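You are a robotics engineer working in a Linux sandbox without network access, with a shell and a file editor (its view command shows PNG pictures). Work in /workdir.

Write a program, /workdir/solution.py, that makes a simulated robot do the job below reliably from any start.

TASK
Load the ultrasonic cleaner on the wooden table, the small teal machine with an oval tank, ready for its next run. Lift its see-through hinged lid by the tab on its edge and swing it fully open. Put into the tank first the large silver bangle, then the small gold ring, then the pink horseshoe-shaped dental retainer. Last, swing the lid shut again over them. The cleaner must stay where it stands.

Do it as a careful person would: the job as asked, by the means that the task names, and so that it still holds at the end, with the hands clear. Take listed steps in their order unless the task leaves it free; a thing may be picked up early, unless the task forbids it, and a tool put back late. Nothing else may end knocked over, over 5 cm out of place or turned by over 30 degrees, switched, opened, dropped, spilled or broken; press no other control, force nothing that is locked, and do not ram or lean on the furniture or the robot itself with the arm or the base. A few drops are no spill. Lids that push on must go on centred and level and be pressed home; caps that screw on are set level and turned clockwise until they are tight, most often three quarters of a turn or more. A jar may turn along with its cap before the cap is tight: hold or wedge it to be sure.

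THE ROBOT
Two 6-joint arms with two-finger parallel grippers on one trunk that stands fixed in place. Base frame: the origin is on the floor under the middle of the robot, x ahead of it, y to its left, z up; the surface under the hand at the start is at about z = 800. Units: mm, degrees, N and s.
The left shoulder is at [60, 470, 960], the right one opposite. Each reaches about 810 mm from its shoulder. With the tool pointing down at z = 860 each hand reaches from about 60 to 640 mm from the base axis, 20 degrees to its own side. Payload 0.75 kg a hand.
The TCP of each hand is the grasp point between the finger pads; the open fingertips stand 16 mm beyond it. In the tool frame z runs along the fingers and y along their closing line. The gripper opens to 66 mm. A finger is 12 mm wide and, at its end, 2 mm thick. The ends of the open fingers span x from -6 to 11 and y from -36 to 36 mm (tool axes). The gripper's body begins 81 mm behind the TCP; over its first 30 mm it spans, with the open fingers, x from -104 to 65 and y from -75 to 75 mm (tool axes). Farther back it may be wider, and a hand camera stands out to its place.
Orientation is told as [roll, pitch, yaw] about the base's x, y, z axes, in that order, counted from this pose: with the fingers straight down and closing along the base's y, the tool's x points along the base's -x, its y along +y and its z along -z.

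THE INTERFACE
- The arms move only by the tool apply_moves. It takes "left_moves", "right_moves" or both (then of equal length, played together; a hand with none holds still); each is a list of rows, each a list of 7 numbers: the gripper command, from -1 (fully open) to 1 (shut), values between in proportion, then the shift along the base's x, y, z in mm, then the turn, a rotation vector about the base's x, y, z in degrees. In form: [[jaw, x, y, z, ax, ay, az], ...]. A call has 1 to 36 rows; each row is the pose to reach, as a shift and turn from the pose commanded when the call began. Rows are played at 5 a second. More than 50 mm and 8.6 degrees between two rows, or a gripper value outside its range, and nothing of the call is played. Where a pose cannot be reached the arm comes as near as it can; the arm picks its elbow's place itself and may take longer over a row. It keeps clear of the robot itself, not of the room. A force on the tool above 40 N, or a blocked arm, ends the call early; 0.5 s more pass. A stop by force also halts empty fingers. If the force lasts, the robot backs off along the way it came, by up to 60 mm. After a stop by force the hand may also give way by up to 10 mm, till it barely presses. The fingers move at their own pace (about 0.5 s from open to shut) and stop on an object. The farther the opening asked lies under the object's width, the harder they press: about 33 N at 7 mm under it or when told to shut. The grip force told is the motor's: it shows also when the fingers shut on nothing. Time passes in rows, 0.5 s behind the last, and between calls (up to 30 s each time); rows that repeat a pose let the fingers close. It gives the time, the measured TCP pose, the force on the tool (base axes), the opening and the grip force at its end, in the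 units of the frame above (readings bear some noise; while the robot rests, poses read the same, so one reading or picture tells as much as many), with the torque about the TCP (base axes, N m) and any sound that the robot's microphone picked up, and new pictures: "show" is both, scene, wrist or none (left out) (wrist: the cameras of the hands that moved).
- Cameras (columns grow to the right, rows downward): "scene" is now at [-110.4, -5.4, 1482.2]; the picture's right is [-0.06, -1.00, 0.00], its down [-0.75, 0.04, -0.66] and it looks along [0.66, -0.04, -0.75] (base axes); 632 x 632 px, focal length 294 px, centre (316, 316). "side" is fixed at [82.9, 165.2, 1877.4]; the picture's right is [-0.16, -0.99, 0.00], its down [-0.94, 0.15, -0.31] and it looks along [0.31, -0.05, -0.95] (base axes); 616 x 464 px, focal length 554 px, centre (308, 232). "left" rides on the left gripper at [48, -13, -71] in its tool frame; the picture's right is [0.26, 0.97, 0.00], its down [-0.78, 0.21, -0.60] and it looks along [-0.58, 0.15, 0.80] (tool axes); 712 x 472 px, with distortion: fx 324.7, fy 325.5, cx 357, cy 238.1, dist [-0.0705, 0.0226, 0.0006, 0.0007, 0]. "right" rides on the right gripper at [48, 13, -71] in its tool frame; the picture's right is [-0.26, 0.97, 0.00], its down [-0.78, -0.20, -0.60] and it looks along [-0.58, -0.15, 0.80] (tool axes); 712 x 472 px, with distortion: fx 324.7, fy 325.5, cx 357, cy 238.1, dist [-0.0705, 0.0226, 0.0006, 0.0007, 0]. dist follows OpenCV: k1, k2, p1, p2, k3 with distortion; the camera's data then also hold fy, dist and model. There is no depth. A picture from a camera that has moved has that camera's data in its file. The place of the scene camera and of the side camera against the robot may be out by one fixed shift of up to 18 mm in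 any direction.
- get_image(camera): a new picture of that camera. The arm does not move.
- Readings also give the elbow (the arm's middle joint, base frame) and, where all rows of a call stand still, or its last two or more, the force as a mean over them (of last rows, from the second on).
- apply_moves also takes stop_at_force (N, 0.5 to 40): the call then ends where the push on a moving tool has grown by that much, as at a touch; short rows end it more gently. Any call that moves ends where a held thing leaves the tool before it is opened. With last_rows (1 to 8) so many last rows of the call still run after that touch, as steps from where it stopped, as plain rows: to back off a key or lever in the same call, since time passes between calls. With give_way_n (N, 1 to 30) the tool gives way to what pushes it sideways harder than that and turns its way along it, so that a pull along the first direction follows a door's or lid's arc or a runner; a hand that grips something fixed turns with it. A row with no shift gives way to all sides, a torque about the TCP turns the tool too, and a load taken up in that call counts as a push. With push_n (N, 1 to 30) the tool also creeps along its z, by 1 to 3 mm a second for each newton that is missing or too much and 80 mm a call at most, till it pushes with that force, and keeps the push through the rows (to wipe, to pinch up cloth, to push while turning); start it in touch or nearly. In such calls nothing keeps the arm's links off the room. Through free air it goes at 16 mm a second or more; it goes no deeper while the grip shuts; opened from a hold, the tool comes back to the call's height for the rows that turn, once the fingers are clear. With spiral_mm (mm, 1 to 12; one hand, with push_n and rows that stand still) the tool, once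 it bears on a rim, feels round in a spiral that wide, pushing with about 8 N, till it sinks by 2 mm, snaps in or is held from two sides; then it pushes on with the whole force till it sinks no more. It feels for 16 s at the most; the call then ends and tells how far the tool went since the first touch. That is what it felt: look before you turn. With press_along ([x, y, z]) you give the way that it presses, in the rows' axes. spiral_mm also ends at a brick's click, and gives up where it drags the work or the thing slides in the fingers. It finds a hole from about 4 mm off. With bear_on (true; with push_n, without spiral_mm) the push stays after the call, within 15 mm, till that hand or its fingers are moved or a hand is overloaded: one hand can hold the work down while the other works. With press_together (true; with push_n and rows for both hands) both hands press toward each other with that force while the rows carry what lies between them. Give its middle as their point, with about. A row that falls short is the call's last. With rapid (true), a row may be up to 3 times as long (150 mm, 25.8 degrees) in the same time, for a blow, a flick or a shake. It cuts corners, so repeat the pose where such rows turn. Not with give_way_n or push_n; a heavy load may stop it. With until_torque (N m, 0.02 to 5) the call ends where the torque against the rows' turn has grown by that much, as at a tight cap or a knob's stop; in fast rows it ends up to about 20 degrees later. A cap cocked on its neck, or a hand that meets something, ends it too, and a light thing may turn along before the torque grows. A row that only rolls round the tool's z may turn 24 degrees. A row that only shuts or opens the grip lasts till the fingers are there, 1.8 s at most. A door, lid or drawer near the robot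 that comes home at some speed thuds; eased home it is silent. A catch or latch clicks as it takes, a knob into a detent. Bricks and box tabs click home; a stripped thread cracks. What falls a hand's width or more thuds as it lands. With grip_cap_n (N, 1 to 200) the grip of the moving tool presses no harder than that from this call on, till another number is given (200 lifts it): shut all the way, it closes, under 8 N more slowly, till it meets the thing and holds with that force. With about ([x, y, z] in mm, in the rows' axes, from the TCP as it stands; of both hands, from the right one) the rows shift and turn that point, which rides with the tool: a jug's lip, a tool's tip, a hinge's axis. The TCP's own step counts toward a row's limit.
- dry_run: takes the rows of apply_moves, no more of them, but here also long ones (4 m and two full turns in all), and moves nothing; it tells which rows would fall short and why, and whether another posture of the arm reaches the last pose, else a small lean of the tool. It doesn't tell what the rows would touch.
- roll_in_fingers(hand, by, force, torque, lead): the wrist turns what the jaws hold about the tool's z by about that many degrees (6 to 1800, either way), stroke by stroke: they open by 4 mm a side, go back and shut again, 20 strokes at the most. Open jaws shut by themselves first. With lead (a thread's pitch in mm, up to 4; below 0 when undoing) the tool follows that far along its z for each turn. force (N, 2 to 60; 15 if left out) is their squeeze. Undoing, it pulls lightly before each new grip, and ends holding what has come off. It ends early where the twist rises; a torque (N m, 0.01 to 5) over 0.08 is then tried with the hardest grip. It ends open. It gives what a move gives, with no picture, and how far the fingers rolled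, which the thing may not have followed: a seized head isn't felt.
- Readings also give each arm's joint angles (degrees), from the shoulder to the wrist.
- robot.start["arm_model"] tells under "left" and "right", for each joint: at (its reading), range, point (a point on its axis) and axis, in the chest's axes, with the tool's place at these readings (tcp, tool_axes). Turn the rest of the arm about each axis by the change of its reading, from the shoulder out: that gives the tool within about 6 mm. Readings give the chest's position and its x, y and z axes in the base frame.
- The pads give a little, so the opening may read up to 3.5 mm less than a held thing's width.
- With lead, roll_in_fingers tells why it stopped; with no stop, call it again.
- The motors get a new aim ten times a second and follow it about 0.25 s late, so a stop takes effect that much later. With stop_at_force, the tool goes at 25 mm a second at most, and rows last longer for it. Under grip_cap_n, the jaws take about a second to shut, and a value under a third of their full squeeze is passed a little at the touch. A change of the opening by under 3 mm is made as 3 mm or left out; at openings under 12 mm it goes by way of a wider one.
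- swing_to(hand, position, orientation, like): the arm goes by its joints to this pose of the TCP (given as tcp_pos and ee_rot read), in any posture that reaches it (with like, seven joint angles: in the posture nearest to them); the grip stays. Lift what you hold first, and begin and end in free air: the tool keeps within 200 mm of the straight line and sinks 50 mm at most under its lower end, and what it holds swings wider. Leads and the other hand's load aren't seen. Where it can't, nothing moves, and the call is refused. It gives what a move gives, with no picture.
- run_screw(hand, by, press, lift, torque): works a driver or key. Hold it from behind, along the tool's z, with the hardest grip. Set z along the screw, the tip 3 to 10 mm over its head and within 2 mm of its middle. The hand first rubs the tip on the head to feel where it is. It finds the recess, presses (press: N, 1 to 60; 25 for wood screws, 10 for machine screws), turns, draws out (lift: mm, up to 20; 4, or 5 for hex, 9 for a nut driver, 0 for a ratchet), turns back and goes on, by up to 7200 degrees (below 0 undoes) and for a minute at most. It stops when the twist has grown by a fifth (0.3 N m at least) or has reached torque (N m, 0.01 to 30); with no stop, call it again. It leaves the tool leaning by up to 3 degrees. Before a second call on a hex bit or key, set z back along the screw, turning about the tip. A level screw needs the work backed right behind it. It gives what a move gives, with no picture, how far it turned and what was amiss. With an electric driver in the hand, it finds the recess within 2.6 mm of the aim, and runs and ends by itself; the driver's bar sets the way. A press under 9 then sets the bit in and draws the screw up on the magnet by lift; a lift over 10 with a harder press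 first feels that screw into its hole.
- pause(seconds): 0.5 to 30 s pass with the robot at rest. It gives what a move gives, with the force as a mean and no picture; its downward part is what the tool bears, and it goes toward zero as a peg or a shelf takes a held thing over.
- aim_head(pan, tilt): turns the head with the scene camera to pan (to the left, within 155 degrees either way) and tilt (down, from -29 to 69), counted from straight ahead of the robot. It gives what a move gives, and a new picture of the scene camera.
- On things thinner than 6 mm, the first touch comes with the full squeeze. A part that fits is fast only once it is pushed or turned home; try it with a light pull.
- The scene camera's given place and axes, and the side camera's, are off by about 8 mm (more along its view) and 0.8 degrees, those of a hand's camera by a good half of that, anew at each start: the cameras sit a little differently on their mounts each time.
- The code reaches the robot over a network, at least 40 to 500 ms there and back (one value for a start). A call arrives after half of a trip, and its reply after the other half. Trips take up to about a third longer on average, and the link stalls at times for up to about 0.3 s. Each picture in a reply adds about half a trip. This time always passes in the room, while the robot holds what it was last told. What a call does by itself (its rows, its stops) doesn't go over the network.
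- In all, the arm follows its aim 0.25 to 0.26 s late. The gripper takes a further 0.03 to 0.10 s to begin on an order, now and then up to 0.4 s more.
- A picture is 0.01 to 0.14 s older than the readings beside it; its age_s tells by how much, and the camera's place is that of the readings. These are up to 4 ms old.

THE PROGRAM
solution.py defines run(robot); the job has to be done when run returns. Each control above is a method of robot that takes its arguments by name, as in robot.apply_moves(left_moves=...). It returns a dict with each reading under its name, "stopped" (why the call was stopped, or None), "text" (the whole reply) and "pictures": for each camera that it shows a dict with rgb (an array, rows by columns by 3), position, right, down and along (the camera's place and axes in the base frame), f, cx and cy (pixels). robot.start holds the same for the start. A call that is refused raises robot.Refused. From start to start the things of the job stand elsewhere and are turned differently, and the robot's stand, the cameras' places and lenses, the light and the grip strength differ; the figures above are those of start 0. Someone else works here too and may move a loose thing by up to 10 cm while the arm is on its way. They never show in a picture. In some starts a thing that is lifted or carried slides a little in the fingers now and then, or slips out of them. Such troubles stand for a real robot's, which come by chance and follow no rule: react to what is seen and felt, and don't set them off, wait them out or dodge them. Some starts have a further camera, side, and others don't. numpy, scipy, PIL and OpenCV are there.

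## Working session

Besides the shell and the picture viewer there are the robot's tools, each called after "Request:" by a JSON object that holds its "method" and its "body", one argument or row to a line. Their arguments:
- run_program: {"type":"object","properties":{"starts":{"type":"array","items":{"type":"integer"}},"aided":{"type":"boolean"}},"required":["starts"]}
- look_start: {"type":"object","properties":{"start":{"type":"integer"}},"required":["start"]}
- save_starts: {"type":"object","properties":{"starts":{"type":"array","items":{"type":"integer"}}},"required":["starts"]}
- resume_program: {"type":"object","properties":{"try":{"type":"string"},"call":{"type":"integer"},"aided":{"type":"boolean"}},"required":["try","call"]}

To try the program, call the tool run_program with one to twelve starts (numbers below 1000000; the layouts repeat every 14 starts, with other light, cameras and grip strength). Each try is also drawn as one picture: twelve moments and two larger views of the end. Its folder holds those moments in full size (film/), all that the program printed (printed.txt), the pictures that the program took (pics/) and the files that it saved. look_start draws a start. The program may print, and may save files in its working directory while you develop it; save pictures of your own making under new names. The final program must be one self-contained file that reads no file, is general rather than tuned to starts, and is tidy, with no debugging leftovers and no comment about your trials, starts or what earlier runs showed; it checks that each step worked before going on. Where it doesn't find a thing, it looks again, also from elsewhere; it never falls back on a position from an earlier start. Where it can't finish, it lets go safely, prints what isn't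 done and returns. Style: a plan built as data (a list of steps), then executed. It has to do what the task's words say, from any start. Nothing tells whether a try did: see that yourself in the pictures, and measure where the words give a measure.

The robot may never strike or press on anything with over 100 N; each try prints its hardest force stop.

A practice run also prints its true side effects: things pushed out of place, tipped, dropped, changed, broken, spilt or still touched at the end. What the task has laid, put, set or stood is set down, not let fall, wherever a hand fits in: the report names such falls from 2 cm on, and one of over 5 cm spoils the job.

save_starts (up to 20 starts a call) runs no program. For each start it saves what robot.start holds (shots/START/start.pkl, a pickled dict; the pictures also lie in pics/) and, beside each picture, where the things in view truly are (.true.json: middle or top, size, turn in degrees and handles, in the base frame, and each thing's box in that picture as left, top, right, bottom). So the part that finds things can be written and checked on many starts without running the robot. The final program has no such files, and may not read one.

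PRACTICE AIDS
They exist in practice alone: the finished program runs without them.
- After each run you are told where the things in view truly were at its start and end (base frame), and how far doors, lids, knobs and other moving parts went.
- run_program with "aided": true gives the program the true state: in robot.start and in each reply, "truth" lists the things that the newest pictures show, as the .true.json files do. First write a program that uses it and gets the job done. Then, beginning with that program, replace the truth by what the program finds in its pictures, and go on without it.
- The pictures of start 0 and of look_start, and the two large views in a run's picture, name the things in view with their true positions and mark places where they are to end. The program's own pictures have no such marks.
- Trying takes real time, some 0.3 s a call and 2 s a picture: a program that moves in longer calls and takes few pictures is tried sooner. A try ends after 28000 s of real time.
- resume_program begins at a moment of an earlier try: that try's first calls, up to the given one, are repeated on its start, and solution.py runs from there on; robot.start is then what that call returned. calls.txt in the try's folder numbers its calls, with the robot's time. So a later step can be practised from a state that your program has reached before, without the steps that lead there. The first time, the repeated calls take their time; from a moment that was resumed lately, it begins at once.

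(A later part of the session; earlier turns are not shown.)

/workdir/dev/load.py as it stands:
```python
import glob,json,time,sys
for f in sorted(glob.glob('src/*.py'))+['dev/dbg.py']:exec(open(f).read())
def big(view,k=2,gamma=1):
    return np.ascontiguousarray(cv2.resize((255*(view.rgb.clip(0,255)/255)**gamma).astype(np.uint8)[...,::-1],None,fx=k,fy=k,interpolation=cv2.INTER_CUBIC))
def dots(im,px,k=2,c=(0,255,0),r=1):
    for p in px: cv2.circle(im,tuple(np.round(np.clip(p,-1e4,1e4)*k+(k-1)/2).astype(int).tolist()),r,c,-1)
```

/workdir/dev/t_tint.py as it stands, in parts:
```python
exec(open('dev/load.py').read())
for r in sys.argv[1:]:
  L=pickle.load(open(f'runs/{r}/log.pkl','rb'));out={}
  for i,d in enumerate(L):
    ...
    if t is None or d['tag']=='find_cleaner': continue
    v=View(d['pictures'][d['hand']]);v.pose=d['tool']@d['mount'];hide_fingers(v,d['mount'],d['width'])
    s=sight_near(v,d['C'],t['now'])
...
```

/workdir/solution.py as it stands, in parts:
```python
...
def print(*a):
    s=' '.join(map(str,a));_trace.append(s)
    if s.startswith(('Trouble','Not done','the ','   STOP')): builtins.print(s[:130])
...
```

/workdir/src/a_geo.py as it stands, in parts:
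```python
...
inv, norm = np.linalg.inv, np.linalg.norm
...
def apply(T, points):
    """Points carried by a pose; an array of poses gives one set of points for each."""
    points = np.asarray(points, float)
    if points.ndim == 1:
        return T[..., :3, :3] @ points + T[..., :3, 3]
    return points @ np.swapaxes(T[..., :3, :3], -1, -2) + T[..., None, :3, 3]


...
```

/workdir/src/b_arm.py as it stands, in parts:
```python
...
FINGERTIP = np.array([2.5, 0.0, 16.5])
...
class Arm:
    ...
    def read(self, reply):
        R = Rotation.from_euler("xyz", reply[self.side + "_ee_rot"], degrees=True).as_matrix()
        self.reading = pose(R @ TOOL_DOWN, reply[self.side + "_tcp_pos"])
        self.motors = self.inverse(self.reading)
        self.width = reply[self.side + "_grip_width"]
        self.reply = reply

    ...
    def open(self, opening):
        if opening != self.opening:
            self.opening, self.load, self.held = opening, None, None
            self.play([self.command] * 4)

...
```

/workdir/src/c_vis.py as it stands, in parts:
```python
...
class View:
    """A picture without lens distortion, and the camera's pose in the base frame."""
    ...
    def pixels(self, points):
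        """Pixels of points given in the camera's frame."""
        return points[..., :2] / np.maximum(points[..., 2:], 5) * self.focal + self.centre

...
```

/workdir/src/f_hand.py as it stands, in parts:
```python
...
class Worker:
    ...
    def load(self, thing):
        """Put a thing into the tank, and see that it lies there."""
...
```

```bash
cd /workdir && sed -n 120,260p runs/014_start8/trace.txt | grep -v -E 'search|ANYHOW|near' | cut -c1-220; grep -h -E 'carried|stroke' runs/014_start*/trace.txt runs/013*/printed.txt; ls runs/014_start8; 
```

```text
Trouble: the cleaner and its lid were not seen clearly
t=527 set [-12.4  26.4  69. ] width 22.1
   STOP stopped in row 4 (right hand): the held thing left the tool; the commanded pose is now the measured one time_s: 560.6 left_tcp_pos: [312.0, 479.4, 1166.4] left_ee_rot: [3.0, -6.7, -0.2] left_wrist_force: [-0.4, -
Trouble: the right arm was stopped on its way
the gold ring slipped out of the fingers
  #52 find gold ring reach 200 score 0.20 at [246.1 -19.7 800. ] yaw 0 ('err', array([-56.9, 156.3]))
  #52 find gold ring reach 340 score 0.73 at [ 317.3 -172.2  800. ] yaw 0 ('err', array([14.3,  3.8]))
  #53 find gold ring reach 200 score 0.92 at [ 301.7 -174.2  800. ] yaw 0 ('err', array([-1.3,  1.8]))
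t=587 pick gold ring right tilt 12 cost 9 + 251 dark 568
  #54 find gold ring reach 130 score 0.83 at [ 303.3 -174.4  800. ] yaw 0 ('err', array([0.3, 1.6]))
  #55 find gold ring reach 60 score 0.80 at [ 304.2 -176.2  800. ] yaw 0 ('err', array([ 1.2, -0.2]))
  touched [-0.6 -0.6  0.2]
  #56 find gold ring reach 60 score 0.78 at [ 305.2 -176.1  800. ] yaw 0 ('err', array([ 2.2, -0.1]))
  grip 21.9
t=622 set [-39.8  28.   71. ] width 21.6
   STOP stopped in row 7 (right hand): the held thing left the tool; the commanded pose is now the measured one time_s: 629.6 left_tcp_pos: [312.0, 479.4, 1166.4] left_ee_rot: [3.0, -6.7, -0.2] left_wrist_force: [-1.1, -
Trouble: the right arm was stopped on its way
the gold ring slipped out of the fingers
  #57 find gold ring reach 200 score 0.34 at [281.8 -46.4 800. ] yaw 0 ('err', array([ 37.8, 237.6]))
  #57 find gold ring reach 340 score 0.26 at [ 258.3 -156.4  800. ] yaw 0 ('err', array([ 14.3, 127.6]))
  #58 find gold ring reach 200 score 0.38 at [257.6 -10.4 800. ] yaw 0 ('err', array([ 13.6, 273.6]))
  #59 find gold ring reach 95 score 0.19 at [456.8 -19.1 858.8] yaw 89 ('err', array([212.8, 264.9]))
  #60 find gold ring reach 95 score 0.06 at [455.8  83.6 859.3] yaw 89 ('err', array([211.8, 367.6]))
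  #61 find gold ring reach 200 score 0.22 at [252.  -13.5 800. ] yaw 0 ('err', array([  8. , 270.5]))
  #62 find gold ring reach 200 score 0.12 at [266.4  -9.6 800. ] yaw 0 ('err', array([ 22.4, 274.4]))
  #63 find gold ring reach 200 score 0.16 at [256.   50.6 800. ] yaw 0 ('err', array([ 12. , 334.6]))
  #64 find gold ring reach 200 score 0.18 at [261.2 158.  800. ] yaw 0 ('err', array([ 17.2, 442. ]))
  #65 find gold ring reach 200 score 0.39 at [250. -10. 800.] yaw 0 ('err', array([  6., 274.]))
  #66 find gold ring reach 200 score 0.15 at [394.  191.3 800. ] yaw 0 ('err', array([150. , 475.3]))
  #67 find gold ring reach 200 score 0.13 at [ 597.1 -281.   800. ] yaw 0 ('err', array([353.1,   3. ]))
  #68 find gold ring reach 200 score 0.22 at [ 756.6 -260.8  800. ] yaw 0 ('err', array([512.6,  23.2]))
  #69 find gold ring reach 200 score 0.13 at [598.  319.1 800. ] yaw 0 ('err', array([354. , 603.1]))
  #70 find gold ring reach 200 score 0.20 at [571.6  68.1 800. ] yaw 0 ('err', array([327.6, 352.1]))
  #71 find gold ring reach 200 score 0.05 at [581.1  40.5 800. ] yaw 0 ('err', array([337.1, 324.5]))
  #72 find gold ring reach 200 score 0.18 at [567.7  62.1 800. ] yaw 0 ('err', array([323.7, 346.1]))
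Trouble: the gold ring was not found
Not done: put the gold ring into the tank; put the dental retainer into the tank; swing the lid shut; take the hands clear
t=805
t=36 stroke right 0->100 [51.5 65.2 -0.7  1.4] cost 48
  carried to 100.0 width 31.5 pinch [  0.5 -52.8 114.2] miss [-0.  -1.6  2.2]
t=318 stroke right 100->0 [64.9 64.9 -0.   1.9] cost 45
  carried to 0.0 width 31.7 pinch [  1.  -53.6 115.2] miss [ 2.6 -2.2  0.9]
t=36 stroke left 0->100 [38.4 62.8 -0.8 -0. ] cost 43
  carried to 100.0 width 31.5 pinch [ -0.1 -51.8 115.1] miss [-1.2  1.3 -1.6]
t=317 stroke left 100->0 [64.8 39.8  1.   0.1] cost 46
  carried to 0.0 width 31.7 pinch [  0.8 -53.7 114.4] miss [-0.4 -0.5  0.2]
t=27 stroke left 0->100 [ -4.5 -55.2  -0.7   0.1] cost 10
  carried to 100.0 width 31.6 pinch [ -0.3 -54.5 113.4] miss [ 0.6 -0.9  0.1]
t=338 stroke left 100->0 [-64.6  -5.    0.6  -0. ] cost 14
  carried to 0.2 width 31.3 pinch [ -0.2 -53.2 112.5] miss [-1.  -0.3 -0. ]
t=36 stroke right 0->100 [54.  57.6 -0.3 -0.4] cost 31
  carried to 100.0 width 31.6 pinch [  1.1 -52.5 114.8] miss [ 0.4 -1.3 -2.5]
t=290 stroke right 100->0 [56.6 56.8 -0.6  0. ] cost 29
  carried to 0.0 width 31.6 pinch [  0.8 -54.8 115.2] miss [-0.6  0.8  0.4]
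t=31 stroke left 0->100 [ 3.8 47.8  0.5  0.5] cost 35
  carried to 100.0 width 31.6 pinch [  0.5 -50.3 118.5] miss [ 0.4  2.9 -7.1]
t=267 stroke left 100->0 [48.  31.   1.  -0.1] cost 29
  carried to 0.0 width 31.6 pinch [  0.  -54.  115.6] miss [1.1 0.6 1.9]
t=36 stroke left 0->100 [-32.2 -58.4   1.    5.4] cost 95
  carried to 100.0 width 31.5 pinch [ -0.4 -57.2 113.8] miss [ 3.5 -0.2 -0.5]
t=23 stroke right 0->100 [31.6 50.2  0.1  0. ] cost 30
  carried to 100.0 width 31.7 pinch [  0.8 -52.3 115.3] miss [-0.6 -1.7 -2.3]
t=275 stroke right 100->0 [50.3 35.5  0.8  0. ] cost 29
  carried to 0.3 width 31.7 pinch [  0.7 -54.4 114.3] miss [0.6 0.1 0. ]
t=33 stroke left 0->100 [-39.4 -54.9  -0.3   0. ] cost 51
  carried to 100.0 width 31.5 pinch [  0.2 -59.9 118. ] miss [-0.3 -1.8 -2.4]
t=306 stroke left 100->35 [-55.4 -46.4   0.5   0. ] cost 17
  carried to 34.3 width 31.5 pinch [ -0.7 -53.1 114.3] miss [ 2.3  1.3 -0.9]
t=363 stroke right 35->0 [49.9 50.  -0.5  0. ] cost 13
  carried to 0.0 width 31.7 pinch [  0.2 -52.3 115. ] miss [-0.3  0.5  2.2]
calls.txt
film
film.png
log.pkl
pics
printed.txt
solution.py
trace.txt
```

```bash
cd /workdir && grep -n -i -E 'left the tool|force on' runs/014_start8/calls.txt | cut -c1-300 | head; head -5 runs/014_start8/calls.txt | cut -c1-400; wc -l runs/014_start*/calls.txt
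```

```text
1 0.9 s swing_to
2 1.8 s swing_to
3 9.3 s apply_moves
4 15.7 s apply_moves
5 17.0 s aim_head
  159 runs/014_start1/calls.txt
  157 runs/014_start3/calls.txt
  162 runs/014_start4/calls.txt
  155 runs/014_start5/calls.txt
  155 runs/014_start7/calls.txt
  317 runs/014_start8/calls.txt
 1105 total
```

```bash
cd /workdir && cat > dev/t_held.py <<'EOF'
exec(open('dev/load.py').read())
# held crops: out.png run:idx ...
ims=[]
for a in sys.argv[2:]:
    r,i=a.split(':');d=pickle.load(open(f'runs/{r}/log.pkl','rb'))[int(i)]
    v=View(d['pictures'][d['hand']]);c=v.pixels(apply(inv(d['mount']),FINGERTIP)).astype(int)
    im=big(v,1,0.8)[c[1]-60:c[1]+50,c[0]-75:c[0]+75];im=cv2.resize(im,None,fx=2.4,fy=2.4,interpolation=cv2.INTER_CUBIC)
    cv2.putText(im,a[4:]+' t%.0f w%.1f'%(d['time'],d['width']),(5,18),0,.6,(0,0,255),2);ims.append(im)
while len(ims)%4: ims.append(0*ims[0])
cv2.imwrite(sys.argv[1],np.vstack([np.hstack(ims[k:k+4]) for k in range(0,len(ims),4)]))
EOF
OMP_NUM_THREADS=1 python3 dev/t_held.py v/a.png 014_start8:{31,32,33,34,38,39,41,43,45,47,49,51} 014_start4:{22,23,24} 014_start8:56
```

```text
(no output)
```

View /workdir/v/a.png

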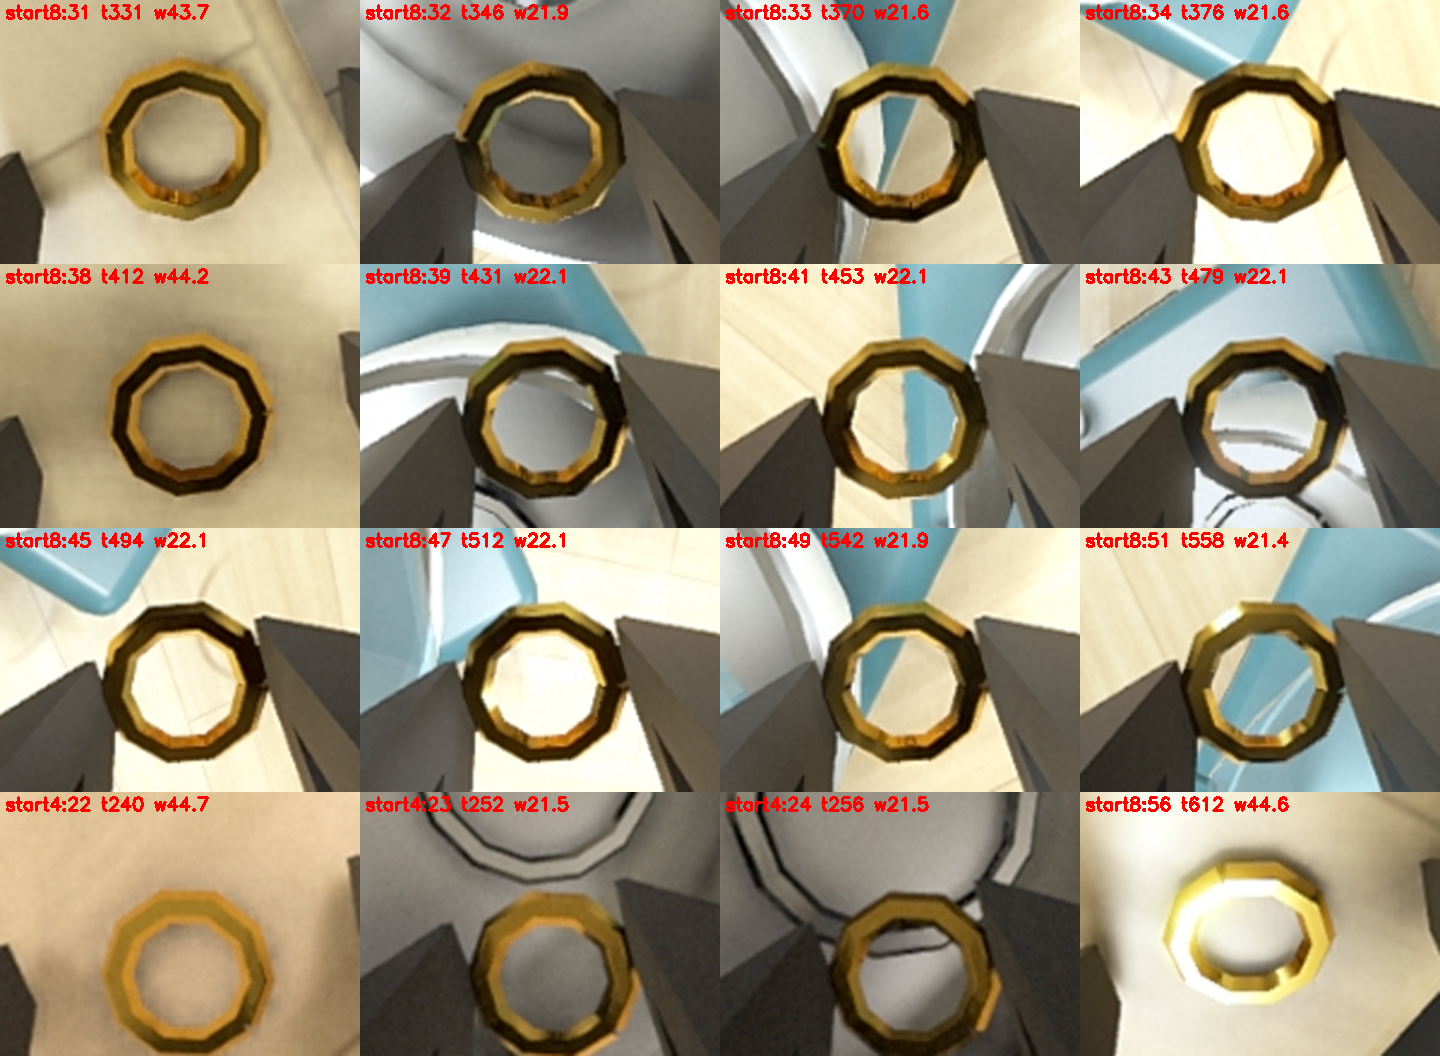

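```bash
cd /workdir && awk '$2>325 && $2<340' runs/014_start8/calls.txt; echo; awk '$2>606 && $2<631' runs/014_start8/calls.txt; echo; awk '$2>236 && $2<250' runs/014_start4/calls.txt; grep -A8 'pick gold' runs/014_start1/trace.txt runs/014_start3/trace.txt runs/014_start5/trace.txt runs/014_start7/trace.txt | grep -E 'pick gold|grip|set|touched'; grep -h release runs/014_start*/trace.txt | tr '\n' ' '
```

```text
136 326.3 s apply_moves
137 327.2 s apply_moves
138 328.1 s apply_moves
139 329.1 s apply_moves
140 330.4 s apply_moves
141 331.3 s apply_moves
142 334.6 s apply_moves
143 336.8 s apply_moves

249 607.6 s apply_moves
250 609.0 s apply_moves
251 610.4 s apply_moves
252 611.3 s apply_moves
253 612.2 s apply_moves
254 619.3 s apply_moves
255 621.5 s apply_moves
256 627.1 s apply_moves
257 629.6 s apply_moves
258 630.6 s swing_to

92 236.5 s apply_moves
93 238.2 s apply_moves
94 239.3 s apply_moves
95 240.4 s apply_moves
96 244.0 s apply_moves
97 246.2 s apply_moves
runs/014_start1/trace.txt:t=168 pick gold ring right tilt 0 cost 0 + 44 dark 268
runs/014_start1/trace.txt-  touched [0.1 0.4 0.1]
runs/014_start1/trace.txt-  grip 22.2
runs/014_start1/trace.txt-t=197 set [-31.1  20.8  67.9] width 22.0
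runs/014_start3/trace.txt:t=195 pick gold ring right tilt 7 cost 5 + 69 dark 32
runs/014_start3/trace.txt-  touched [ 0.2 -0.8 -0. ]
runs/014_start3/trace.txt-  grip 21.7
runs/014_start3/trace.txt-t=221 set [15.7  4.6 69.9] width 21.7
runs/014_start5/trace.txt:t=148 pick gold ring right tilt 1 cost 1 + 45 dark 198
runs/014_start5/trace.txt-  touched [ 0.1 -1.   0.3]
runs/014_start5/trace.txt-  grip 22.4
runs/014_start5/trace.txt-t=174 set [31.  23.6 68.2] width 22.2
runs/014_start7/trace.txt:t=164 pick gold ring right tilt 10 cost 10 + 76 dark 88
runs/014_start7/trace.txt-  touched [-0.1 -0.1  0.2]
runs/014_start7/trace.txt-  grip 21.4
runs/014_start7/trace.txt-t=185 set [18.6 23.8 67.9] width 21.4
  release width 6.6   release width 22.0   release width 10.6   release width 6.3   release width 21.7   release width 10.6   release width 6.7   release width 21.5   release width 10.1   release width 6.4   release width 22.2   release width 10.6   release width 6.2   release width 21.4   release width 10.5   release width 7.4 
```

```bash
cd /workdir && cat > dev/e8.py <<'EOF'
import numpy as np
FORCE=18
def run(robot):
    r=robot.apply_moves(right_moves=[[1,0,0,0,0,0,0]]*7,grip_cap_n=FORCE)
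    print('grip',r['time_s'],r['right_grip_width'],r['right_gripper_force'])
    r=robot.apply_moves(right_moves=[[1,0,0,z,0,0,0] for z in (8,16,24,32,40,45)])
    print('lift',r['time_s'],r['right_grip_width'],r['right_gripper_force'])
    out=[]
    for k in range(30):
        rows=[[1,-20*s,30*s,30*s,3*s,3*s,0] for s in (1,2,3,2,1,0,1,2,3,2,1,0,1,2,3,2,1,0)]
        r=robot.apply_moves(right_moves=rows)
        out.append('%.0f:%.1f'%(r['time_s'],r['right_grip_width']))
        if r['stopped'] or r['right_grip_width']<10: out.append(str(r['stopped']));break
    print(' '.join(out))
EOF
cp dev/e8.py solution.py; awk '$2>186 && $2<200' runs/014_start1/calls.txt
```

```text
74 186.8 s apply_moves
75 188.3 s apply_moves
76 189.3 s apply_moves
77 190.3 s apply_moves
78 191.4 s apply_moves
79 194.8 s apply_moves
80 197.0 s apply_moves
```

Request:
{"method": "resume_program", "body": {
  "try": "014_start8",
  "call": 141
}}

```text
start 8: the program ran to its end; ended at 347 s after 4 calls; force stops 1, the hardest at 40 N; side effects: none; picture: runs/015_start8/film.png
truly, at the start (base frame, mm): ultrasonic cleaner lid middle [473.0, 20.0, 914.0], turned to -0.0 degrees (shut 0.0, open 100.0); silver bangle middle [493.0, -149.0, 803.0], turned -139.0 degrees; ultrasonic cleaner middle [486.0, 19.0, 855.0], turned 88.0 degrees; gold ring middle [584.0, -231.0, 802.0], turned 45.0 degrees; dental retainer middle [367.0, 203.0, 805.0], turned -9.0 degrees; ultrasonic cleaner cord middle [367.0, 50.0, 824.0]; ultrasonic cleaner plug middle [389.0, 132.0, 821.0], turned 0.0 degrees; ultrasonic start button middle [553.0, 62.0, 859.0], slid to -0.0 (shut 0.0, open 4.0)
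truly, at the end (base frame, mm): ultrasonic cleaner lid middle [385.0, 17.0, 978.0], turned to 100.0 degrees (shut 0.0, open 100.0); silver bangle middle [453.0, 4.0, 863.0], turned -148.0 degrees; ultrasonic cleaner middle [476.0, 16.0, 855.0], turned 89.0 degrees; gold ring middle [568.0, -246.0, 802.0], turned -77.0 degrees; dental retainer middle [367.0, 203.0, 805.0], turned -9.0 degrees; ultrasonic start button middle [542.0, 60.0, 859.0], slid to -0.0 (shut 0.0, open 4.0); ultrasonic cleaner cord middle [357.0, 42.0, 824.0]; ultrasonic cleaner plug middle [380.0, 125.0, 821.0], turned -1.0 degrees
truly, parts that move: ultrasonic cleaner lid turns from 0 (shut) to 100 (open) degrees: -0 at the start, -0 to 100 on the way, 100 at the end; ultrasonic start button slides from 0 (shut) to 4 (open) mm: -0 at the start, -0 to -0 on the way, -0 at the end
grip 334.6 22.1 16.3
lift 336.5 22.1 16.4
341:21.6 346:0.0 stopped in row 18 (right hand): the held thing left the tool; the commanded pose is now the measured one
```

Request:
{"method": "resume_program", "body": {
  "try": "014_start1",
  "call": 78
}}

```text
start 1: the program ran to its end; ended at 220 s after 7 calls; force stops 0; side effects: gold ring was dropped, not set down; gold ring was let fall 8 cm into its place; picture: runs/016_start1/film.png
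truly, at the start (base frame, mm): ultrasonic cleaner lid middle [511.0, -34.0, 914.0], turned to -0.0 degrees (shut 0.0, open 100.0); silver bangle middle [311.0, -177.0, 803.0], turned 178.0 degrees; ultrasonic cleaner middle [498.0, -34.0, 855.0], turned -90.0 degrees; gold ring middle [373.0, -177.0, 802.0], turned 90.0 degrees; dental retainer middle [347.0, 196.0, 805.0], turned -60.0 degrees; ultrasonic start button middle [433.0, -79.0, 859.0], slid to -0.0 (shut 0.0, open 4.0)
truly, at the end (base frame, mm): ultrasonic cleaner lid middle [589.0, -28.0, 978.0], turned to 98.7 degrees (shut 0.0, open 100.0); silver bangle middle [516.0, -1.0, 863.0], turned -164.0 degrees; ultrasonic cleaner middle [498.0, -32.0, 855.0], turned -88.0 degrees; gold ring middle [347.0, -149.0, 802.0], turned 100.0 degrees; dental retainer middle [347.0, 196.0, 805.0], turned -60.0 degrees; ultrasonic start button middle [435.0, -80.0, 859.0], slid to -0.0 (shut 0.0, open 4.0); ultrasonic cleaner cord middle [643.0, -108.0, 813.0]; ultrasonic cleaner plug middle [660.0, -20.0, 821.0], turned 1.0 degrees
truly, parts that move: ultrasonic cleaner lid turns from 0 (shut) to 100 (open) degrees: -0 at the start, -0 to 99.1 on the way, 98.7 at the end; ultrasonic start button slides from 0 (shut) to 4 (open) mm: -0 at the start, -0 to -0 on the way, -0 at the end
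grip 194.8 22.2 15.5
lift 196.8 22.0 16.4
201:22.0 206:22.0 211:22.0 215:21.8 220:0.0 stopped in row 14 (right hand): the held thing left the tool; the commanded pose is now the measured one
```

```bash
cd /workdir && sed -i 's/^FORCE=.*/FORCE=200/' solution.py
```

```text
(no output)
```

Request:
{"method": "resume_program", "body": {
  "try": "014_start1",
  "call": 78
}}

```text
start 1: the program ran to its end; ended at 209 s after 5 calls; force stops 0; side effects: gold ring was dropped, not set down; gold ring was let fall 6 cm into its place; picture: runs/017_start1/film.png
truly, at the start (base frame, mm): ultrasonic cleaner lid middle [511.0, -34.0, 914.0], turned to -0.0 degrees (shut 0.0, open 100.0); silver bangle middle [311.0, -177.0, 803.0], turned 178.0 degrees; ultrasonic cleaner middle [498.0, -34.0, 855.0], turned -90.0 degrees; gold ring middle [373.0, -177.0, 802.0], turned 90.0 degrees; dental retainer middle [347.0, 196.0, 805.0], turned -60.0 degrees; ultrasonic start button middle [433.0, -79.0, 859.0], slid to -0.0 (shut 0.0, open 4.0)
truly, at the end (base frame, mm): 
truly, parts that move: ultrasonic cleaner lid turns from 0 (shut) to 100 (open) degrees: -0 at the start, -0 to 98.7 on the way, 98.7 at the end; ultrasonic start button slides from 0 (shut) to 4 (open) mm: -0 at the start, -0 to -0 on the way, -0 at the end
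grip 194.0 21.8 33.4
lift 196.0 21.8 32.7
200:21.8 205:21.3 209:0.0 stopped in row 14 (right hand): the held thing left the tool; the commanded pose is now the measured one
```

```bash
cd /workdir && sed -i 's/^FORCE=.*/FORCE=6/' solution.py
```

```text
(no output)
```

Request:
{"method": "resume_program", "body": {
  "try": "014_start1",
  "call": 78
}}

```text
start 1: the program ran to its end; ended at 248 s after 13 calls; force stops 0; side effects: gold ring was dropped, not set down; gold ring was let fall 7 cm into its place; picture: runs/018_start1/film.png
truly, at the start (base frame, mm): ultrasonic cleaner lid middle [511.0, -34.0, 914.0], turned to -0.0 degrees (shut 0.0, open 100.0); silver bangle middle [311.0, -177.0, 803.0], turned 178.0 degrees; ultrasonic cleaner middle [498.0, -34.0, 855.0], turned -90.0 degrees; gold ring middle [373.0, -177.0, 802.0], turned 90.0 degrees; dental retainer middle [347.0, 196.0, 805.0], turned -60.0 degrees; ultrasonic start button middle [433.0, -79.0, 859.0], slid to -0.0 (shut 0.0, open 4.0)
truly, at the end (base frame, mm): 
truly, parts that move: ultrasonic cleaner lid turns from 0 (shut) to 100 (open) degrees: -0 at the start, -0 to 98.7 on the way, 98.7 at the end; ultrasonic start button slides from 0 (shut) to 4 (open) mm: -0 at the start, -0 to -0 on the way, -0 at the end
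grip 198.6 28.4 4.2
lift 200.6 22.4 7.6
205:22.4 210:22.4 214:22.4 218:22.4 223:22.4 227:22.4 232:22.4 236:22.4 240:22.4 245:22.2 248:0.0 stopped in row 8 (right hand): the held thing left the tool; the commanded pose is now the measured one
```

```bash
cd /workdir && cat > dev/e8.py <<'EOF'
import numpy as np
FORCE=18;DEEP=6;SHAKE=1
def run(robot):
    r=robot.start;print(r['right_tcp_pos'],r['right_wrist_force'])
    j=1-2*29/66
    r=robot.apply_moves(right_moves=[[j,0,0,0,0,0,0]]*3+[[j,0,0,-DEEP*k/3,0,0,0] for k in (1,2,3)]);print(r['right_tcp_pos'],r['right_ee_rot'],r['right_wrist_force'])
    r=robot.apply_moves(right_moves=[[1,0,0,0,0,0,0]]*7,grip_cap_n=FORCE)
    print('grip',r['time_s'],r['right_grip_width'],r['right_gripper_force'],r['right_tcp_pos'],r['right_wrist_force'])
    r=robot.apply_moves(right_moves=[[1,0,0,z,0,0,0] for z in (8,16,24,32,40,45+DEEP)],show='wrist')
    print('lift',r['time_s'],r['right_grip_width'],r['right_gripper_force'])
    out=[]
    for k in range(30):
        rows=[[1,-20*s,30*s,30*s,3*s,3*s,0] for s in SHAKE*np.array((1.,2,3,2,1,0,1,2,3,2,1,0,1,2,3,2,1,0))]
        r=robot.apply_moves(right_moves=[list(map(float,x)) for x in rows])
        out.append('%.0f:%.1f'%(r['time_s'],r['right_grip_width']))
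        if r['stopped'] or r['right_grip_width']<10: out.append(str(r['stopped']));break
    print(' '.join(out))
EOF
cp dev/e8.py solution.py
```

```text
(no output)
```

Request:
{"method": "resume_program", "body": {
  "try": "014_start1",
  "call": 78
}}

```text
start 1: the program ran to its end; ended at 220 s after 8 calls; force stops 0; side effects: gold ring was dropped, not set down; gold ring was let fall 8 cm into its place; picture: runs/019_start1/film.png
truly, at the start (base frame, mm): ultrasonic cleaner lid middle [511.0, -34.0, 914.0], turned to -0.0 degrees (shut 0.0, open 100.0); silver bangle middle [311.0, -177.0, 803.0], turned 178.0 degrees; ultrasonic cleaner middle [498.0, -34.0, 855.0], turned -90.0 degrees; gold ring middle [373.0, -177.0, 802.0], turned 90.0 degrees; dental retainer middle [347.0, 196.0, 805.0], turned -60.0 degrees; ultrasonic start button middle [433.0, -79.0, 859.0], slid to -0.0 (shut 0.0, open 4.0)
truly, at the end (base frame, mm): ultrasonic cleaner lid middle [589.0, -28.0, 978.0], turned to 98.7 degrees (shut 0.0, open 100.0); silver bangle middle [516.0, -1.0, 863.0], turned -164.0 degrees; ultrasonic cleaner middle [498.0, -32.0, 855.0], turned -88.0 degrees; gold ring middle [283.0, -72.0, 802.0], turned 58.0 degrees; dental retainer middle [347.0, 196.0, 805.0], turned -60.0 degrees; ultrasonic start button middle [435.0, -80.0, 859.0], slid to -0.0 (shut 0.0, open 4.0); ultrasonic cleaner cord middle [643.0, -108.0, 813.0]; ultrasonic cleaner plug middle [660.0, -20.0, 821.0], turned 1.0 degrees
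truly, parts that move: ultrasonic cleaner lid turns from 0 (shut) to 100 (open) degrees: -0 at the start, -0 to 98.7 on the way, 98.7 at the end; ultrasonic start button slides from 0 (shut) to 4 (open) mm: -0 at the start, -0 to -0 on the way, -0 at the end
[375.7, -171.3, 815.4] [1.0, 2.1, 20.0]
[381.7, -173.4, 815.3] [-1.5, 0.1, 75.8] [1.1, -2.9, 25.3]
grip 197.2 22.2 15.9 [381.5, -173.1, 815.3] [-0.8, -4.9, 23.7]
lift 199.2 22.2 15.0
204:22.0 208:22.0 213:21.8 217:21.8 220:0.0 stopped in row 11 (right hand): the held thing left the tool; the commanded pose is now the measured one
```

```bash
cd /workdir && sed -i 's/^FORCE=.*/FORCE=18;DEEP=0;SHAKE=0/' solution.py
```

```text
(no output)
```

Request:
{"method": "resume_program", "body": {
  "try": "014_start1",
  "call": 78
}}

```text
start 1: the program ran to its end; ended at 332 s after 33 calls; force stops 0; side effects: gold ring is still touched; picture: runs/020_start1/film.png
truly, at the start (base frame, mm): ultrasonic cleaner lid middle [511.0, -34.0, 914.0], turned to -0.0 degrees (shut 0.0, open 100.0); silver bangle middle [311.0, -177.0, 803.0], turned 178.0 degrees; ultrasonic cleaner middle [498.0, -34.0, 855.0], turned -90.0 degrees; gold ring middle [373.0, -177.0, 802.0], turned 90.0 degrees; dental retainer middle [347.0, 196.0, 805.0], turned -60.0 degrees; ultrasonic start button middle [433.0, -79.0, 859.0], slid to -0.0 (shut 0.0, open 4.0)
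truly, at the end (base frame, mm): ultrasonic cleaner lid middle [589.0, -28.0, 978.0], turned to 98.7 degrees (shut 0.0, open 100.0); silver bangle middle [516.0, -1.0, 863.0], turned -164.0 degrees; ultrasonic cleaner middle [498.0, -32.0, 855.0], turned -88.0 degrees; gold ring middle [371.0, -180.0, 834.0], turned 93.0 degrees; dental retainer middle [347.0, 196.0, 805.0], turned -60.0 degrees; ultrasonic start button middle [435.0, -80.0, 859.0], slid to -0.0 (shut 0.0, open 4.0); ultrasonic cleaner cord middle [643.0, -108.0, 813.0]; ultrasonic cleaner plug middle [660.0, -20.0, 821.0], turned 1.0 degrees
truly, parts that move: ultrasonic cleaner lid turns from 0 (shut) to 100 (open) degrees: -0 at the start, -0 to 98.7 on the way, 98.7 at the end; ultrasonic start button slides from 0 (shut) to 4 (open) mm: -0 at the start, -0 to -0 on the way, -0 at the end
[375.7, -171.3, 815.4] [1.0, 2.1, 20.0]
[381.1, -173.6, 815.3] [-1.5, 0.1, 75.8] [-0.2, -4.7, 12.5]
grip 196.6 22.2 16.4 [381.6, -173.8, 815.2] [-3.2, -8.0, 12.9]
lift 198.6 22.0 16.4
203:22.0 208:22.0 212:22.0 216:22.0 221:22.0 225:22.0 230:22.0 234:22.0 239:22.0 243:22.0 248:22.0 252:22.0 256:22.0 261:22.0 265:22.0 270:22.0 274:22.0 279:22.0 283:22.0 287:22.0 292:22.0 296:22.0 301:22.0 305:22.0 310:22.0 314:22.0 318:22.0 323:22.0 327:22.0 332:22.0
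```

```bash
cd /workdir && cat > dev/e8.py <<'EOF'
import numpy as np
FORCE=18;N=3;ROT=3;LIN=1
def run(robot):
    r=robot.apply_moves(right_moves=[[1,0,0,0,0,0,0]]*(7 if FORCE>8 else 14),grip_cap_n=FORCE)
    print('grip',r['time_s'],r['right_grip_width'],r['right_gripper_force'])
    r=robot.apply_moves(right_moves=[[1,0,0,z,0,0,0] for z in (8,16,24,32,40,45)],show='wrist')
    print('lift',r['time_s'],r['right_grip_width'],r['right_gripper_force'])
    out=[]
    S=np.interp(np.arange(1,18*N+1)/N,np.arange(19),(0,1.,2,3,2,1,0,1,2,3,2,1,0,1,2,3,2,1,0))
    for k in range(14):
        for part in ([S] if N<=2 else np.split(S,3)):
            r=robot.apply_moves(right_moves=[list(map(float,[1,-20*s*LIN,30*s*LIN,30*s*LIN,ROT*s,ROT*s,0])) for s in part])
            if r['stopped']: break
        out.append('%d(%.0f):%.1f'%(k+1,r['time_s'],r['right_grip_width']))
        if r['stopped'] or r['right_grip_width']<10: out.append(str(r['stopped'])[:30]);break
    print(' '.join(out))
EOF
cp dev/e8.py solution.py
```

```text
(no output)
```

Request:
{"method": "resume_program", "body": {
  "try": "014_start1",
  "call": 78
}}

```text
start 1: the program ran to its end; ended at 371 s after 41 calls; force stops 0; side effects: gold ring was dropped, not set down; gold ring was let fall 7 cm into its place; picture: runs/021_start1/film.png
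truly, at the start (base frame, mm): ultrasonic cleaner lid middle [511.0, -34.0, 914.0], turned to -0.0 degrees (shut 0.0, open 100.0); silver bangle middle [311.0, -177.0, 803.0], turned 178.0 degrees; ultrasonic cleaner middle [498.0, -34.0, 855.0], turned -90.0 degrees; gold ring middle [373.0, -177.0, 802.0], turned 90.0 degrees; dental retainer middle [347.0, 196.0, 805.0], turned -60.0 degrees; ultrasonic start button middle [433.0, -79.0, 859.0], slid to -0.0 (shut 0.0, open 4.0)
truly, at the end (base frame, mm): 
truly, parts that move: ultrasonic cleaner lid turns from 0 (shut) to 100 (open) degrees: -0 at the start, -0 to 98.7 on the way, 98.7 at the end; ultrasonic start button slides from 0 (shut) to 4 (open) mm: -0 at the start, -0 to -0 on the way, -0 at the end
grip 194.8 22.2 16.2
lift 196.8 22.0 15.5
1(210):22.0 2(224):22.0 3(237):22.0 4(250):21.6 5(264):21.6 6(277):21.6 7(290):21.6 8(304):21.6 9(317):21.3 10(330):21.3 11(344):21.3 12(357):21.3 13(371):0.0 stopped in row 14 (right hand)
```

```bash
cd /workdir && sed -i 's/^FORCE=.*/FORCE=18;N=1;ROT=0;LIN=1/' solution.py
```

```text
(no output)
```

Request:
{"method": "resume_program", "body": {
  "try": "014_start1",
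  "call": 78
}}

```text
start 1: the program ran to its end; ended at 222 s after 8 calls; force stops 0; side effects: gold ring was dropped, not set down; gold ring was let fall 9 cm into its place; picture: runs/022_start1/film.png
truly, at the start (base frame, mm): ultrasonic cleaner lid middle [511.0, -34.0, 914.0], turned to -0.0 degrees (shut 0.0, open 100.0); silver bangle middle [311.0, -177.0, 803.0], turned 178.0 degrees; ultrasonic cleaner middle [498.0, -34.0, 855.0], turned -90.0 degrees; gold ring middle [373.0, -177.0, 802.0], turned 90.0 degrees; dental retainer middle [347.0, 196.0, 805.0], turned -60.0 degrees; ultrasonic start button middle [433.0, -79.0, 859.0], slid to -0.0 (shut 0.0, open 4.0)
truly, at the end (base frame, mm): ultrasonic cleaner lid middle [589.0, -28.0, 978.0], turned to 98.7 degrees (shut 0.0, open 100.0); silver bangle middle [516.0, -1.0, 863.0], turned -164.0 degrees; ultrasonic cleaner middle [498.0, -32.0, 855.0], turned -88.0 degrees; gold ring middle [319.0, -101.0, 802.0], turned -71.0 degrees; dental retainer middle [347.0, 196.0, 805.0], turned -60.0 degrees; ultrasonic start button middle [435.0, -80.0, 859.0], slid to -0.0 (shut 0.0, open 4.0); ultrasonic cleaner cord middle [643.0, -108.0, 813.0]; ultrasonic cleaner plug middle [660.0, -20.0, 821.0], turned 1.0 degrees
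truly, parts that move: ultrasonic cleaner lid turns from 0 (shut) to 100 (open) degrees: -0 at the start, -0 to 98.7 on the way, 98.7 at the end; ultrasonic start button slides from 0 (shut) to 4 (open) mm: -0 at the start, -0 to -0 on the way, -0 at the end
grip 194.8 22.2 16.2
lift 196.8 22.0 15.5
1(201):22.0 2(206):22.0 3(210):21.8 4(215):21.8 5(219):21.8 6(222):2.0 stopped in row 12 (right hand)
```

```bash
cd /workdir && sed -i 's/^FORCE=.*/FORCE=18;N=1;ROT=3;LIN=0/' solution.py
```

```text
(no output)
```

Request:
{"method": "resume_program", "body": {
  "try": "014_start1",
  "call": 78
}}

```text
start 1: the program ran to its end; ended at 259 s after 16 calls; force stops 0; side effects: gold ring is still touched; picture: runs/023_start1/film.png
truly, at the start (base frame, mm): ultrasonic cleaner lid middle [511.0, -34.0, 914.0], turned to -0.0 degrees (shut 0.0, open 100.0); silver bangle middle [311.0, -177.0, 803.0], turned 178.0 degrees; ultrasonic cleaner middle [498.0, -34.0, 855.0], turned -90.0 degrees; gold ring middle [373.0, -177.0, 802.0], turned 90.0 degrees; dental retainer middle [347.0, 196.0, 805.0], turned -60.0 degrees; ultrasonic start button middle [433.0, -79.0, 859.0], slid to -0.0 (shut 0.0, open 4.0)
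truly, at the end (base frame, mm): ultrasonic cleaner lid middle [589.0, -28.0, 978.0], turned to 98.7 degrees (shut 0.0, open 100.0); silver bangle middle [516.0, -1.0, 863.0], turned -164.0 degrees; ultrasonic cleaner middle [498.0, -32.0, 855.0], turned -88.0 degrees; gold ring middle [372.0, -181.0, 831.0], turned 97.0 degrees; dental retainer middle [347.0, 196.0, 805.0], turned -60.0 degrees; ultrasonic start button middle [435.0, -80.0, 859.0], slid to -0.0 (shut 0.0, open 4.0); ultrasonic cleaner cord middle [643.0, -108.0, 813.0]; ultrasonic cleaner plug middle [660.0, -20.0, 821.0], turned 1.0 degrees
truly, parts that move: ultrasonic cleaner lid turns from 0 (shut) to 100 (open) degrees: -0 at the start, -0 to 98.7 on the way, 98.7 at the end; ultrasonic start button slides from 0 (shut) to 4 (open) mm: -0 at the start, -0 to -0 on the way, -0 at the end
grip 194.8 22.2 16.2
lift 196.8 22.0 15.5
1(201):22.0 2(206):22.0 3(210):22.0 4(215):22.0 5(219):22.0 6(224):22.0 7(228):22.0 8(233):22.0 9(237):22.0 10(242):22.0 11(246):22.0 12(250):22.0 13(255):22.0 14(259):22.0
```

```bash
cd /workdir && sed -i 's/^FORCE=.*/FORCE=3;N=1;ROT=3;LIN=1/; s/(7 if FORCE>8 else 14)/(7 if FORCE>8 else 22)/' solution.py
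```

```text
(no output)
```

Request:
{"method": "resume_program", "body": {
  "try": "014_start1",
  "call": 78
}}

```text
start 1: the program ran to its end; ended at 234 s after 9 calls; force stops 0; side effects: gold ring was dropped, not set down; gold ring was let fall 7 cm into its place; picture: runs/024_start1/film.png
truly, at the start (base frame, mm): ultrasonic cleaner lid middle [511.0, -34.0, 914.0], turned to -0.0 degrees (shut 0.0, open 100.0); silver bangle middle [311.0, -177.0, 803.0], turned 178.0 degrees; ultrasonic cleaner middle [498.0, -34.0, 855.0], turned -90.0 degrees; gold ring middle [373.0, -177.0, 802.0], turned 90.0 degrees; dental retainer middle [347.0, 196.0, 805.0], turned -60.0 degrees; ultrasonic start button middle [433.0, -79.0, 859.0], slid to -0.0 (shut 0.0, open 4.0)
truly, at the end (base frame, mm): ultrasonic cleaner lid middle [589.0, -28.0, 978.0], turned to 98.7 degrees (shut 0.0, open 100.0); silver bangle middle [516.0, -1.0, 863.0], turned -164.0 degrees; ultrasonic cleaner middle [498.0, -32.0, 855.0], turned -88.0 degrees; gold ring middle [364.0, -139.0, 802.0], turned 178.0 degrees; dental retainer middle [347.0, 196.0, 805.0], turned -60.0 degrees; ultrasonic start button middle [435.0, -80.0, 859.0], slid to -0.0 (shut 0.0, open 4.0); ultrasonic cleaner cord middle [643.0, -108.0, 813.0]; ultrasonic cleaner plug middle [660.0, -20.0, 821.0], turned 1.0 degrees
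truly, parts that move: ultrasonic cleaner lid turns from 0 (shut) to 100 (open) degrees: -0 at the start, -0 to 98.7 on the way, 98.7 at the end; ultrasonic start button slides from 0 (shut) to 4 (open) mm: -0 at the start, -0 to -0 on the way, -0 at the end
grip 201.6 28.4 4.6
lift 204.1 22.9 3.8
1(209):22.9 2(213):22.9 3(218):22.7 4(222):22.7 5(226):22.7 6(231):22.7 7(234):0.0 stopped in row 8 (right hand):
```

```bash
cd /workdir && sed -i 's/^FORCE=.*/FORCE=5;N=3;ROT=3;LIN=1/' solution.py
```

```text
(no output)
```

Request:
{"method": "resume_program", "body": {
  "try": "014_start8",
  "call": 253
}}

```text
start 8: the program ran to its end; ended at 641 s after 5 calls; force stops 2, the hardest at 40 N; side effects: ultrasonic plug tipped; ultrasonic plug was pushed out of place; ultrasonic was pushed out of place; gold ring was dropped, not set down; gold ring was let fall 17 cm into its place; picture: runs/025_start8/film.png
truly, at the start (base frame, mm): ultrasonic cleaner lid middle [473.0, 20.0, 914.0], turned to -0.0 degrees (shut 0.0, open 100.0); silver bangle middle [493.0, -149.0, 803.0], turned -139.0 degrees; ultrasonic cleaner middle [486.0, 19.0, 855.0], turned 88.0 degrees; gold ring middle [584.0, -231.0, 802.0], turned 45.0 degrees; dental retainer middle [367.0, 203.0, 805.0], turned -9.0 degrees; ultrasonic cleaner cord middle [367.0, 50.0, 824.0]; ultrasonic cleaner plug middle [389.0, 132.0, 821.0], turned 0.0 degrees; ultrasonic start button middle [553.0, 62.0, 859.0], slid to -0.0 (shut 0.0, open 4.0)
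truly, at the end (base frame, mm): ultrasonic cleaner lid middle [331.0, -28.0, 978.0], turned to 98.6 degrees (shut 0.0, open 100.0); silver bangle middle [385.0, 9.0, 864.0], turned -106.0 degrees; ultrasonic cleaner middle [399.0, 31.0, 855.0], turned 131.0 degrees; dental retainer middle [367.0, 203.0, 805.0], turned -9.0 degrees; ultrasonic cleaner cord middle [283.0, -37.0, 803.0]; ultrasonic cleaner plug middle [254.0, -28.0, 714.0], turned 66.0 degrees; ultrasonic start button middle [419.0, 107.0, 859.0], slid to -0.0 (shut 0.0, open 4.0)
truly, parts that move: ultrasonic cleaner lid turns from 0 (shut) to 100 (open) degrees: -0 at the start, -0 to 100 on the way, 98.6 at the end; ultrasonic start button slides from 0 (shut) to 4 (open) mm: -0 at the start, -0 to -0 on the way, -0 at the end
grip 625.8 44.4 3.2
lift 628.0 20.9 0.1
1(641):0.0 None
```

```bash
cd /workdir && sed -i 's/^FORCE=.*/FORCE=8.5;N=3;ROT=3;LIN=1/; s/(7 if FORCE>8 else 22)/8/' solution.py
```

```text
(no output)
```

Request:
{"method": "resume_program", "body": {
  "try": "014_start8",
  "call": 253
}}

```text
start 8: the program ran to its end; ended at 638 s after 5 calls; force stops 0; side effects: ultrasonic plug tipped; ultrasonic plug was pushed out of place; ultrasonic was pushed out of place; gold ring was dropped, not set down; gold ring was let fall 17 cm into its place; picture: runs/026_start8/film.png
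truly, at the start (base frame, mm): ultrasonic cleaner lid middle [473.0, 20.0, 914.0], turned to -0.0 degrees (shut 0.0, open 100.0); silver bangle middle [493.0, -149.0, 803.0], turned -139.0 degrees; ultrasonic cleaner middle [486.0, 19.0, 855.0], turned 88.0 degrees; gold ring middle [584.0, -231.0, 802.0], turned 45.0 degrees; dental retainer middle [367.0, 203.0, 805.0], turned -9.0 degrees; ultrasonic cleaner cord middle [367.0, 50.0, 824.0]; ultrasonic cleaner plug middle [389.0, 132.0, 821.0], turned 0.0 degrees; ultrasonic start button middle [553.0, 62.0, 859.0], slid to -0.0 (shut 0.0, open 4.0)
truly, at the end (base frame, mm): ultrasonic cleaner lid middle [331.0, -28.0, 978.0], turned to 98.6 degrees (shut 0.0, open 100.0); silver bangle middle [385.0, 9.0, 864.0], turned -106.0 degrees; ultrasonic cleaner middle [399.0, 31.0, 855.0], turned 131.0 degrees; gold ring middle [477.0, -37.0, 802.0], turned -77.0 degrees; dental retainer middle [367.0, 203.0, 805.0], turned -9.0 degrees; ultrasonic cleaner cord middle [283.0, -37.0, 803.0]; ultrasonic cleaner plug middle [254.0, -28.0, 714.0], turned 66.0 degrees; ultrasonic start button middle [419.0, 107.0, 859.0], slid to -0.0 (shut 0.0, open 4.0)
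truly, parts that move: ultrasonic cleaner lid turns from 0 (shut) to 100 (open) degrees: -0 at the start, -0 to 98.6 on the way, 98.6 at the end; ultrasonic start button slides from 0 (shut) to 4 (open) mm: -0 at the start, -0 to -0 on the way, -0 at the end
grip 623.0 38.6 6.3
lift 624.9 20.5 0.1
1(638):0.0 None
```

```bash
cd /workdir && sed -i 's/^FORCE=.*/FORCE=8.5;N=1;ROT=3;LIN=1/' solution.py
```

```text
(no output)
```

Request:
{"method": "resume_program", "body": {
  "try": "014_start1",
  "call": 78
}}

```text
start 1: the program ran to its end; ended at 238 s after 10 calls; force stops 0; side effects: gold ring was dropped, not set down; gold ring was let fall 9 cm into its place; picture: runs/027_start1/film.png
truly, at the start (base frame, mm): ultrasonic cleaner lid middle [511.0, -34.0, 914.0], turned to -0.0 degrees (shut 0.0, open 100.0); silver bangle middle [311.0, -177.0, 803.0], turned 178.0 degrees; ultrasonic cleaner middle [498.0, -34.0, 855.0], turned -90.0 degrees; gold ring middle [373.0, -177.0, 802.0], turned 90.0 degrees; dental retainer middle [347.0, 196.0, 805.0], turned -60.0 degrees; ultrasonic start button middle [433.0, -79.0, 859.0], slid to -0.0 (shut 0.0, open 4.0)
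truly, at the end (base frame, mm): ultrasonic cleaner lid middle [589.0, -28.0, 978.0], turned to 98.7 degrees (shut 0.0, open 100.0); silver bangle middle [516.0, -1.0, 863.0], turned -164.0 degrees; ultrasonic cleaner middle [498.0, -32.0, 855.0], turned -88.0 degrees; gold ring middle [318.0, -120.0, 802.0], turned 24.0 degrees; dental retainer middle [347.0, 196.0, 805.0], turned -60.0 degrees; ultrasonic start button middle [435.0, -80.0, 859.0], slid to -0.0 (shut 0.0, open 4.0); ultrasonic cleaner cord middle [643.0, -108.0, 813.0]; ultrasonic cleaner plug middle [660.0, -20.0, 821.0], turned 1.0 degrees
truly, parts that move: ultrasonic cleaner lid turns from 0 (shut) to 100 (open) degrees: -0 at the start, -0 to 98.7 on the way, 98.7 at the end; ultrasonic start button slides from 0 (shut) to 4 (open) mm: -0 at the start, -0 to -0 on the way, -0 at the end
grip 198.6 22.7 7.3
lift 200.6 22.4 6.3
1(205):22.2 2(210):22.2 3(214):22.0 4(218):22.0 5(223):22.0 6(228):21.8 7(232):21.8 8(238):0.0 stopped in row 18 (right hand)
```

```bash
cd /workdir && sed -i 's/^FORCE=.*/FORCE=13;N=3;ROT=3;LIN=1/' solution.py
```

```text
(no output)
```

Request:
{"method": "resume_program", "body": {
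  "try": "014_start8",
  "call": 253
}}

```text
start 8: the program ran to its end; ended at 639 s after 5 calls; force stops 0; side effects: ultrasonic plug tipped; ultrasonic plug was pushed out of place; ultrasonic was pushed out of place; gold ring was dropped, not set down; gold ring was let fall 17 cm into its place; picture: runs/028_start8/film.png
truly, at the start (base frame, mm): ultrasonic cleaner lid middle [473.0, 20.0, 914.0], turned to -0.0 degrees (shut 0.0, open 100.0); silver bangle middle [493.0, -149.0, 803.0], turned -139.0 degrees; ultrasonic cleaner middle [486.0, 19.0, 855.0], turned 88.0 degrees; gold ring middle [584.0, -231.0, 802.0], turned 45.0 degrees; dental retainer middle [367.0, 203.0, 805.0], turned -9.0 degrees; ultrasonic cleaner cord middle [367.0, 50.0, 824.0]; ultrasonic cleaner plug middle [389.0, 132.0, 821.0], turned 0.0 degrees; ultrasonic start button middle [553.0, 62.0, 859.0], slid to -0.0 (shut 0.0, open 4.0)
truly, at the end (base frame, mm): ultrasonic cleaner lid middle [331.0, -28.0, 978.0], turned to 98.6 degrees (shut 0.0, open 100.0); silver bangle middle [385.0, 9.0, 864.0], turned -106.0 degrees; ultrasonic cleaner middle [399.0, 31.0, 855.0], turned 131.0 degrees; gold ring middle [477.0, -37.0, 802.0], turned -77.0 degrees; dental retainer middle [367.0, 203.0, 805.0], turned -9.0 degrees; ultrasonic cleaner cord middle [283.0, -37.0, 803.0]; ultrasonic cleaner plug middle [254.0, -28.0, 714.0], turned 66.0 degrees; ultrasonic start button middle [419.0, 107.0, 859.0], slid to -0.0 (shut 0.0, open 4.0)
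truly, parts that move: ultrasonic cleaner lid turns from 0 (shut) to 100 (open) degrees: -0 at the start, -0 to 98.6 on the way, 98.6 at the end; ultrasonic start button slides from 0 (shut) to 4 (open) mm: -0 at the start, -0 to -0 on the way, -0 at the end
grip 623.0 38.2 13.0
lift 625.3 0.0 3.4
1(638):0.0 None
```

```bash
cd /workdir && cat > dev/e8.py <<'EOF'
import numpy as np
FORCE=18;HOLD=8;N=3;ROT=3;LIN=1
def run(robot):
    r=robot.apply_moves(right_moves=[[1,0,0,0,0,0,0]]*7,grip_cap_n=FORCE)
    print('grip',r['time_s'],r['right_grip_width'],r['right_gripper_force'])
    r=robot.apply_moves(right_moves=[[1,0,0,z,0,0,0] for z in (8,16,24,32,40,45)],show='wrist',grip_cap_n=HOLD)
    print('lift',r['time_s'],r['right_grip_width'],r['right_gripper_force'])
    out=[]
    S=np.interp(np.arange(1,18*N+1)/N,np.arange(19),(0,1.,2,3,2,1,0,1,2,3,2,1,0,1,2,3,2,1,0))
    for k in range(24):
        for part in ([S] if N<=2 else np.split(S,3)):
            r=robot.apply_moves(right_moves=[list(map(float,[1,-20*s*LIN,30*s*LIN,30*s*LIN,ROT*s,ROT*s,0])) for s in part])
            if r['stopped']: break
        out.append('%d:%.1f'%(k+1,r['right_grip_width']))
        if r['stopped'] or r['right_grip_width']<10: out.append(str(r['stopped'])[:30]);break
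    print(' '.join(out))
EOF
cp dev/e8.py solution.py
```

```text
(no output)
```

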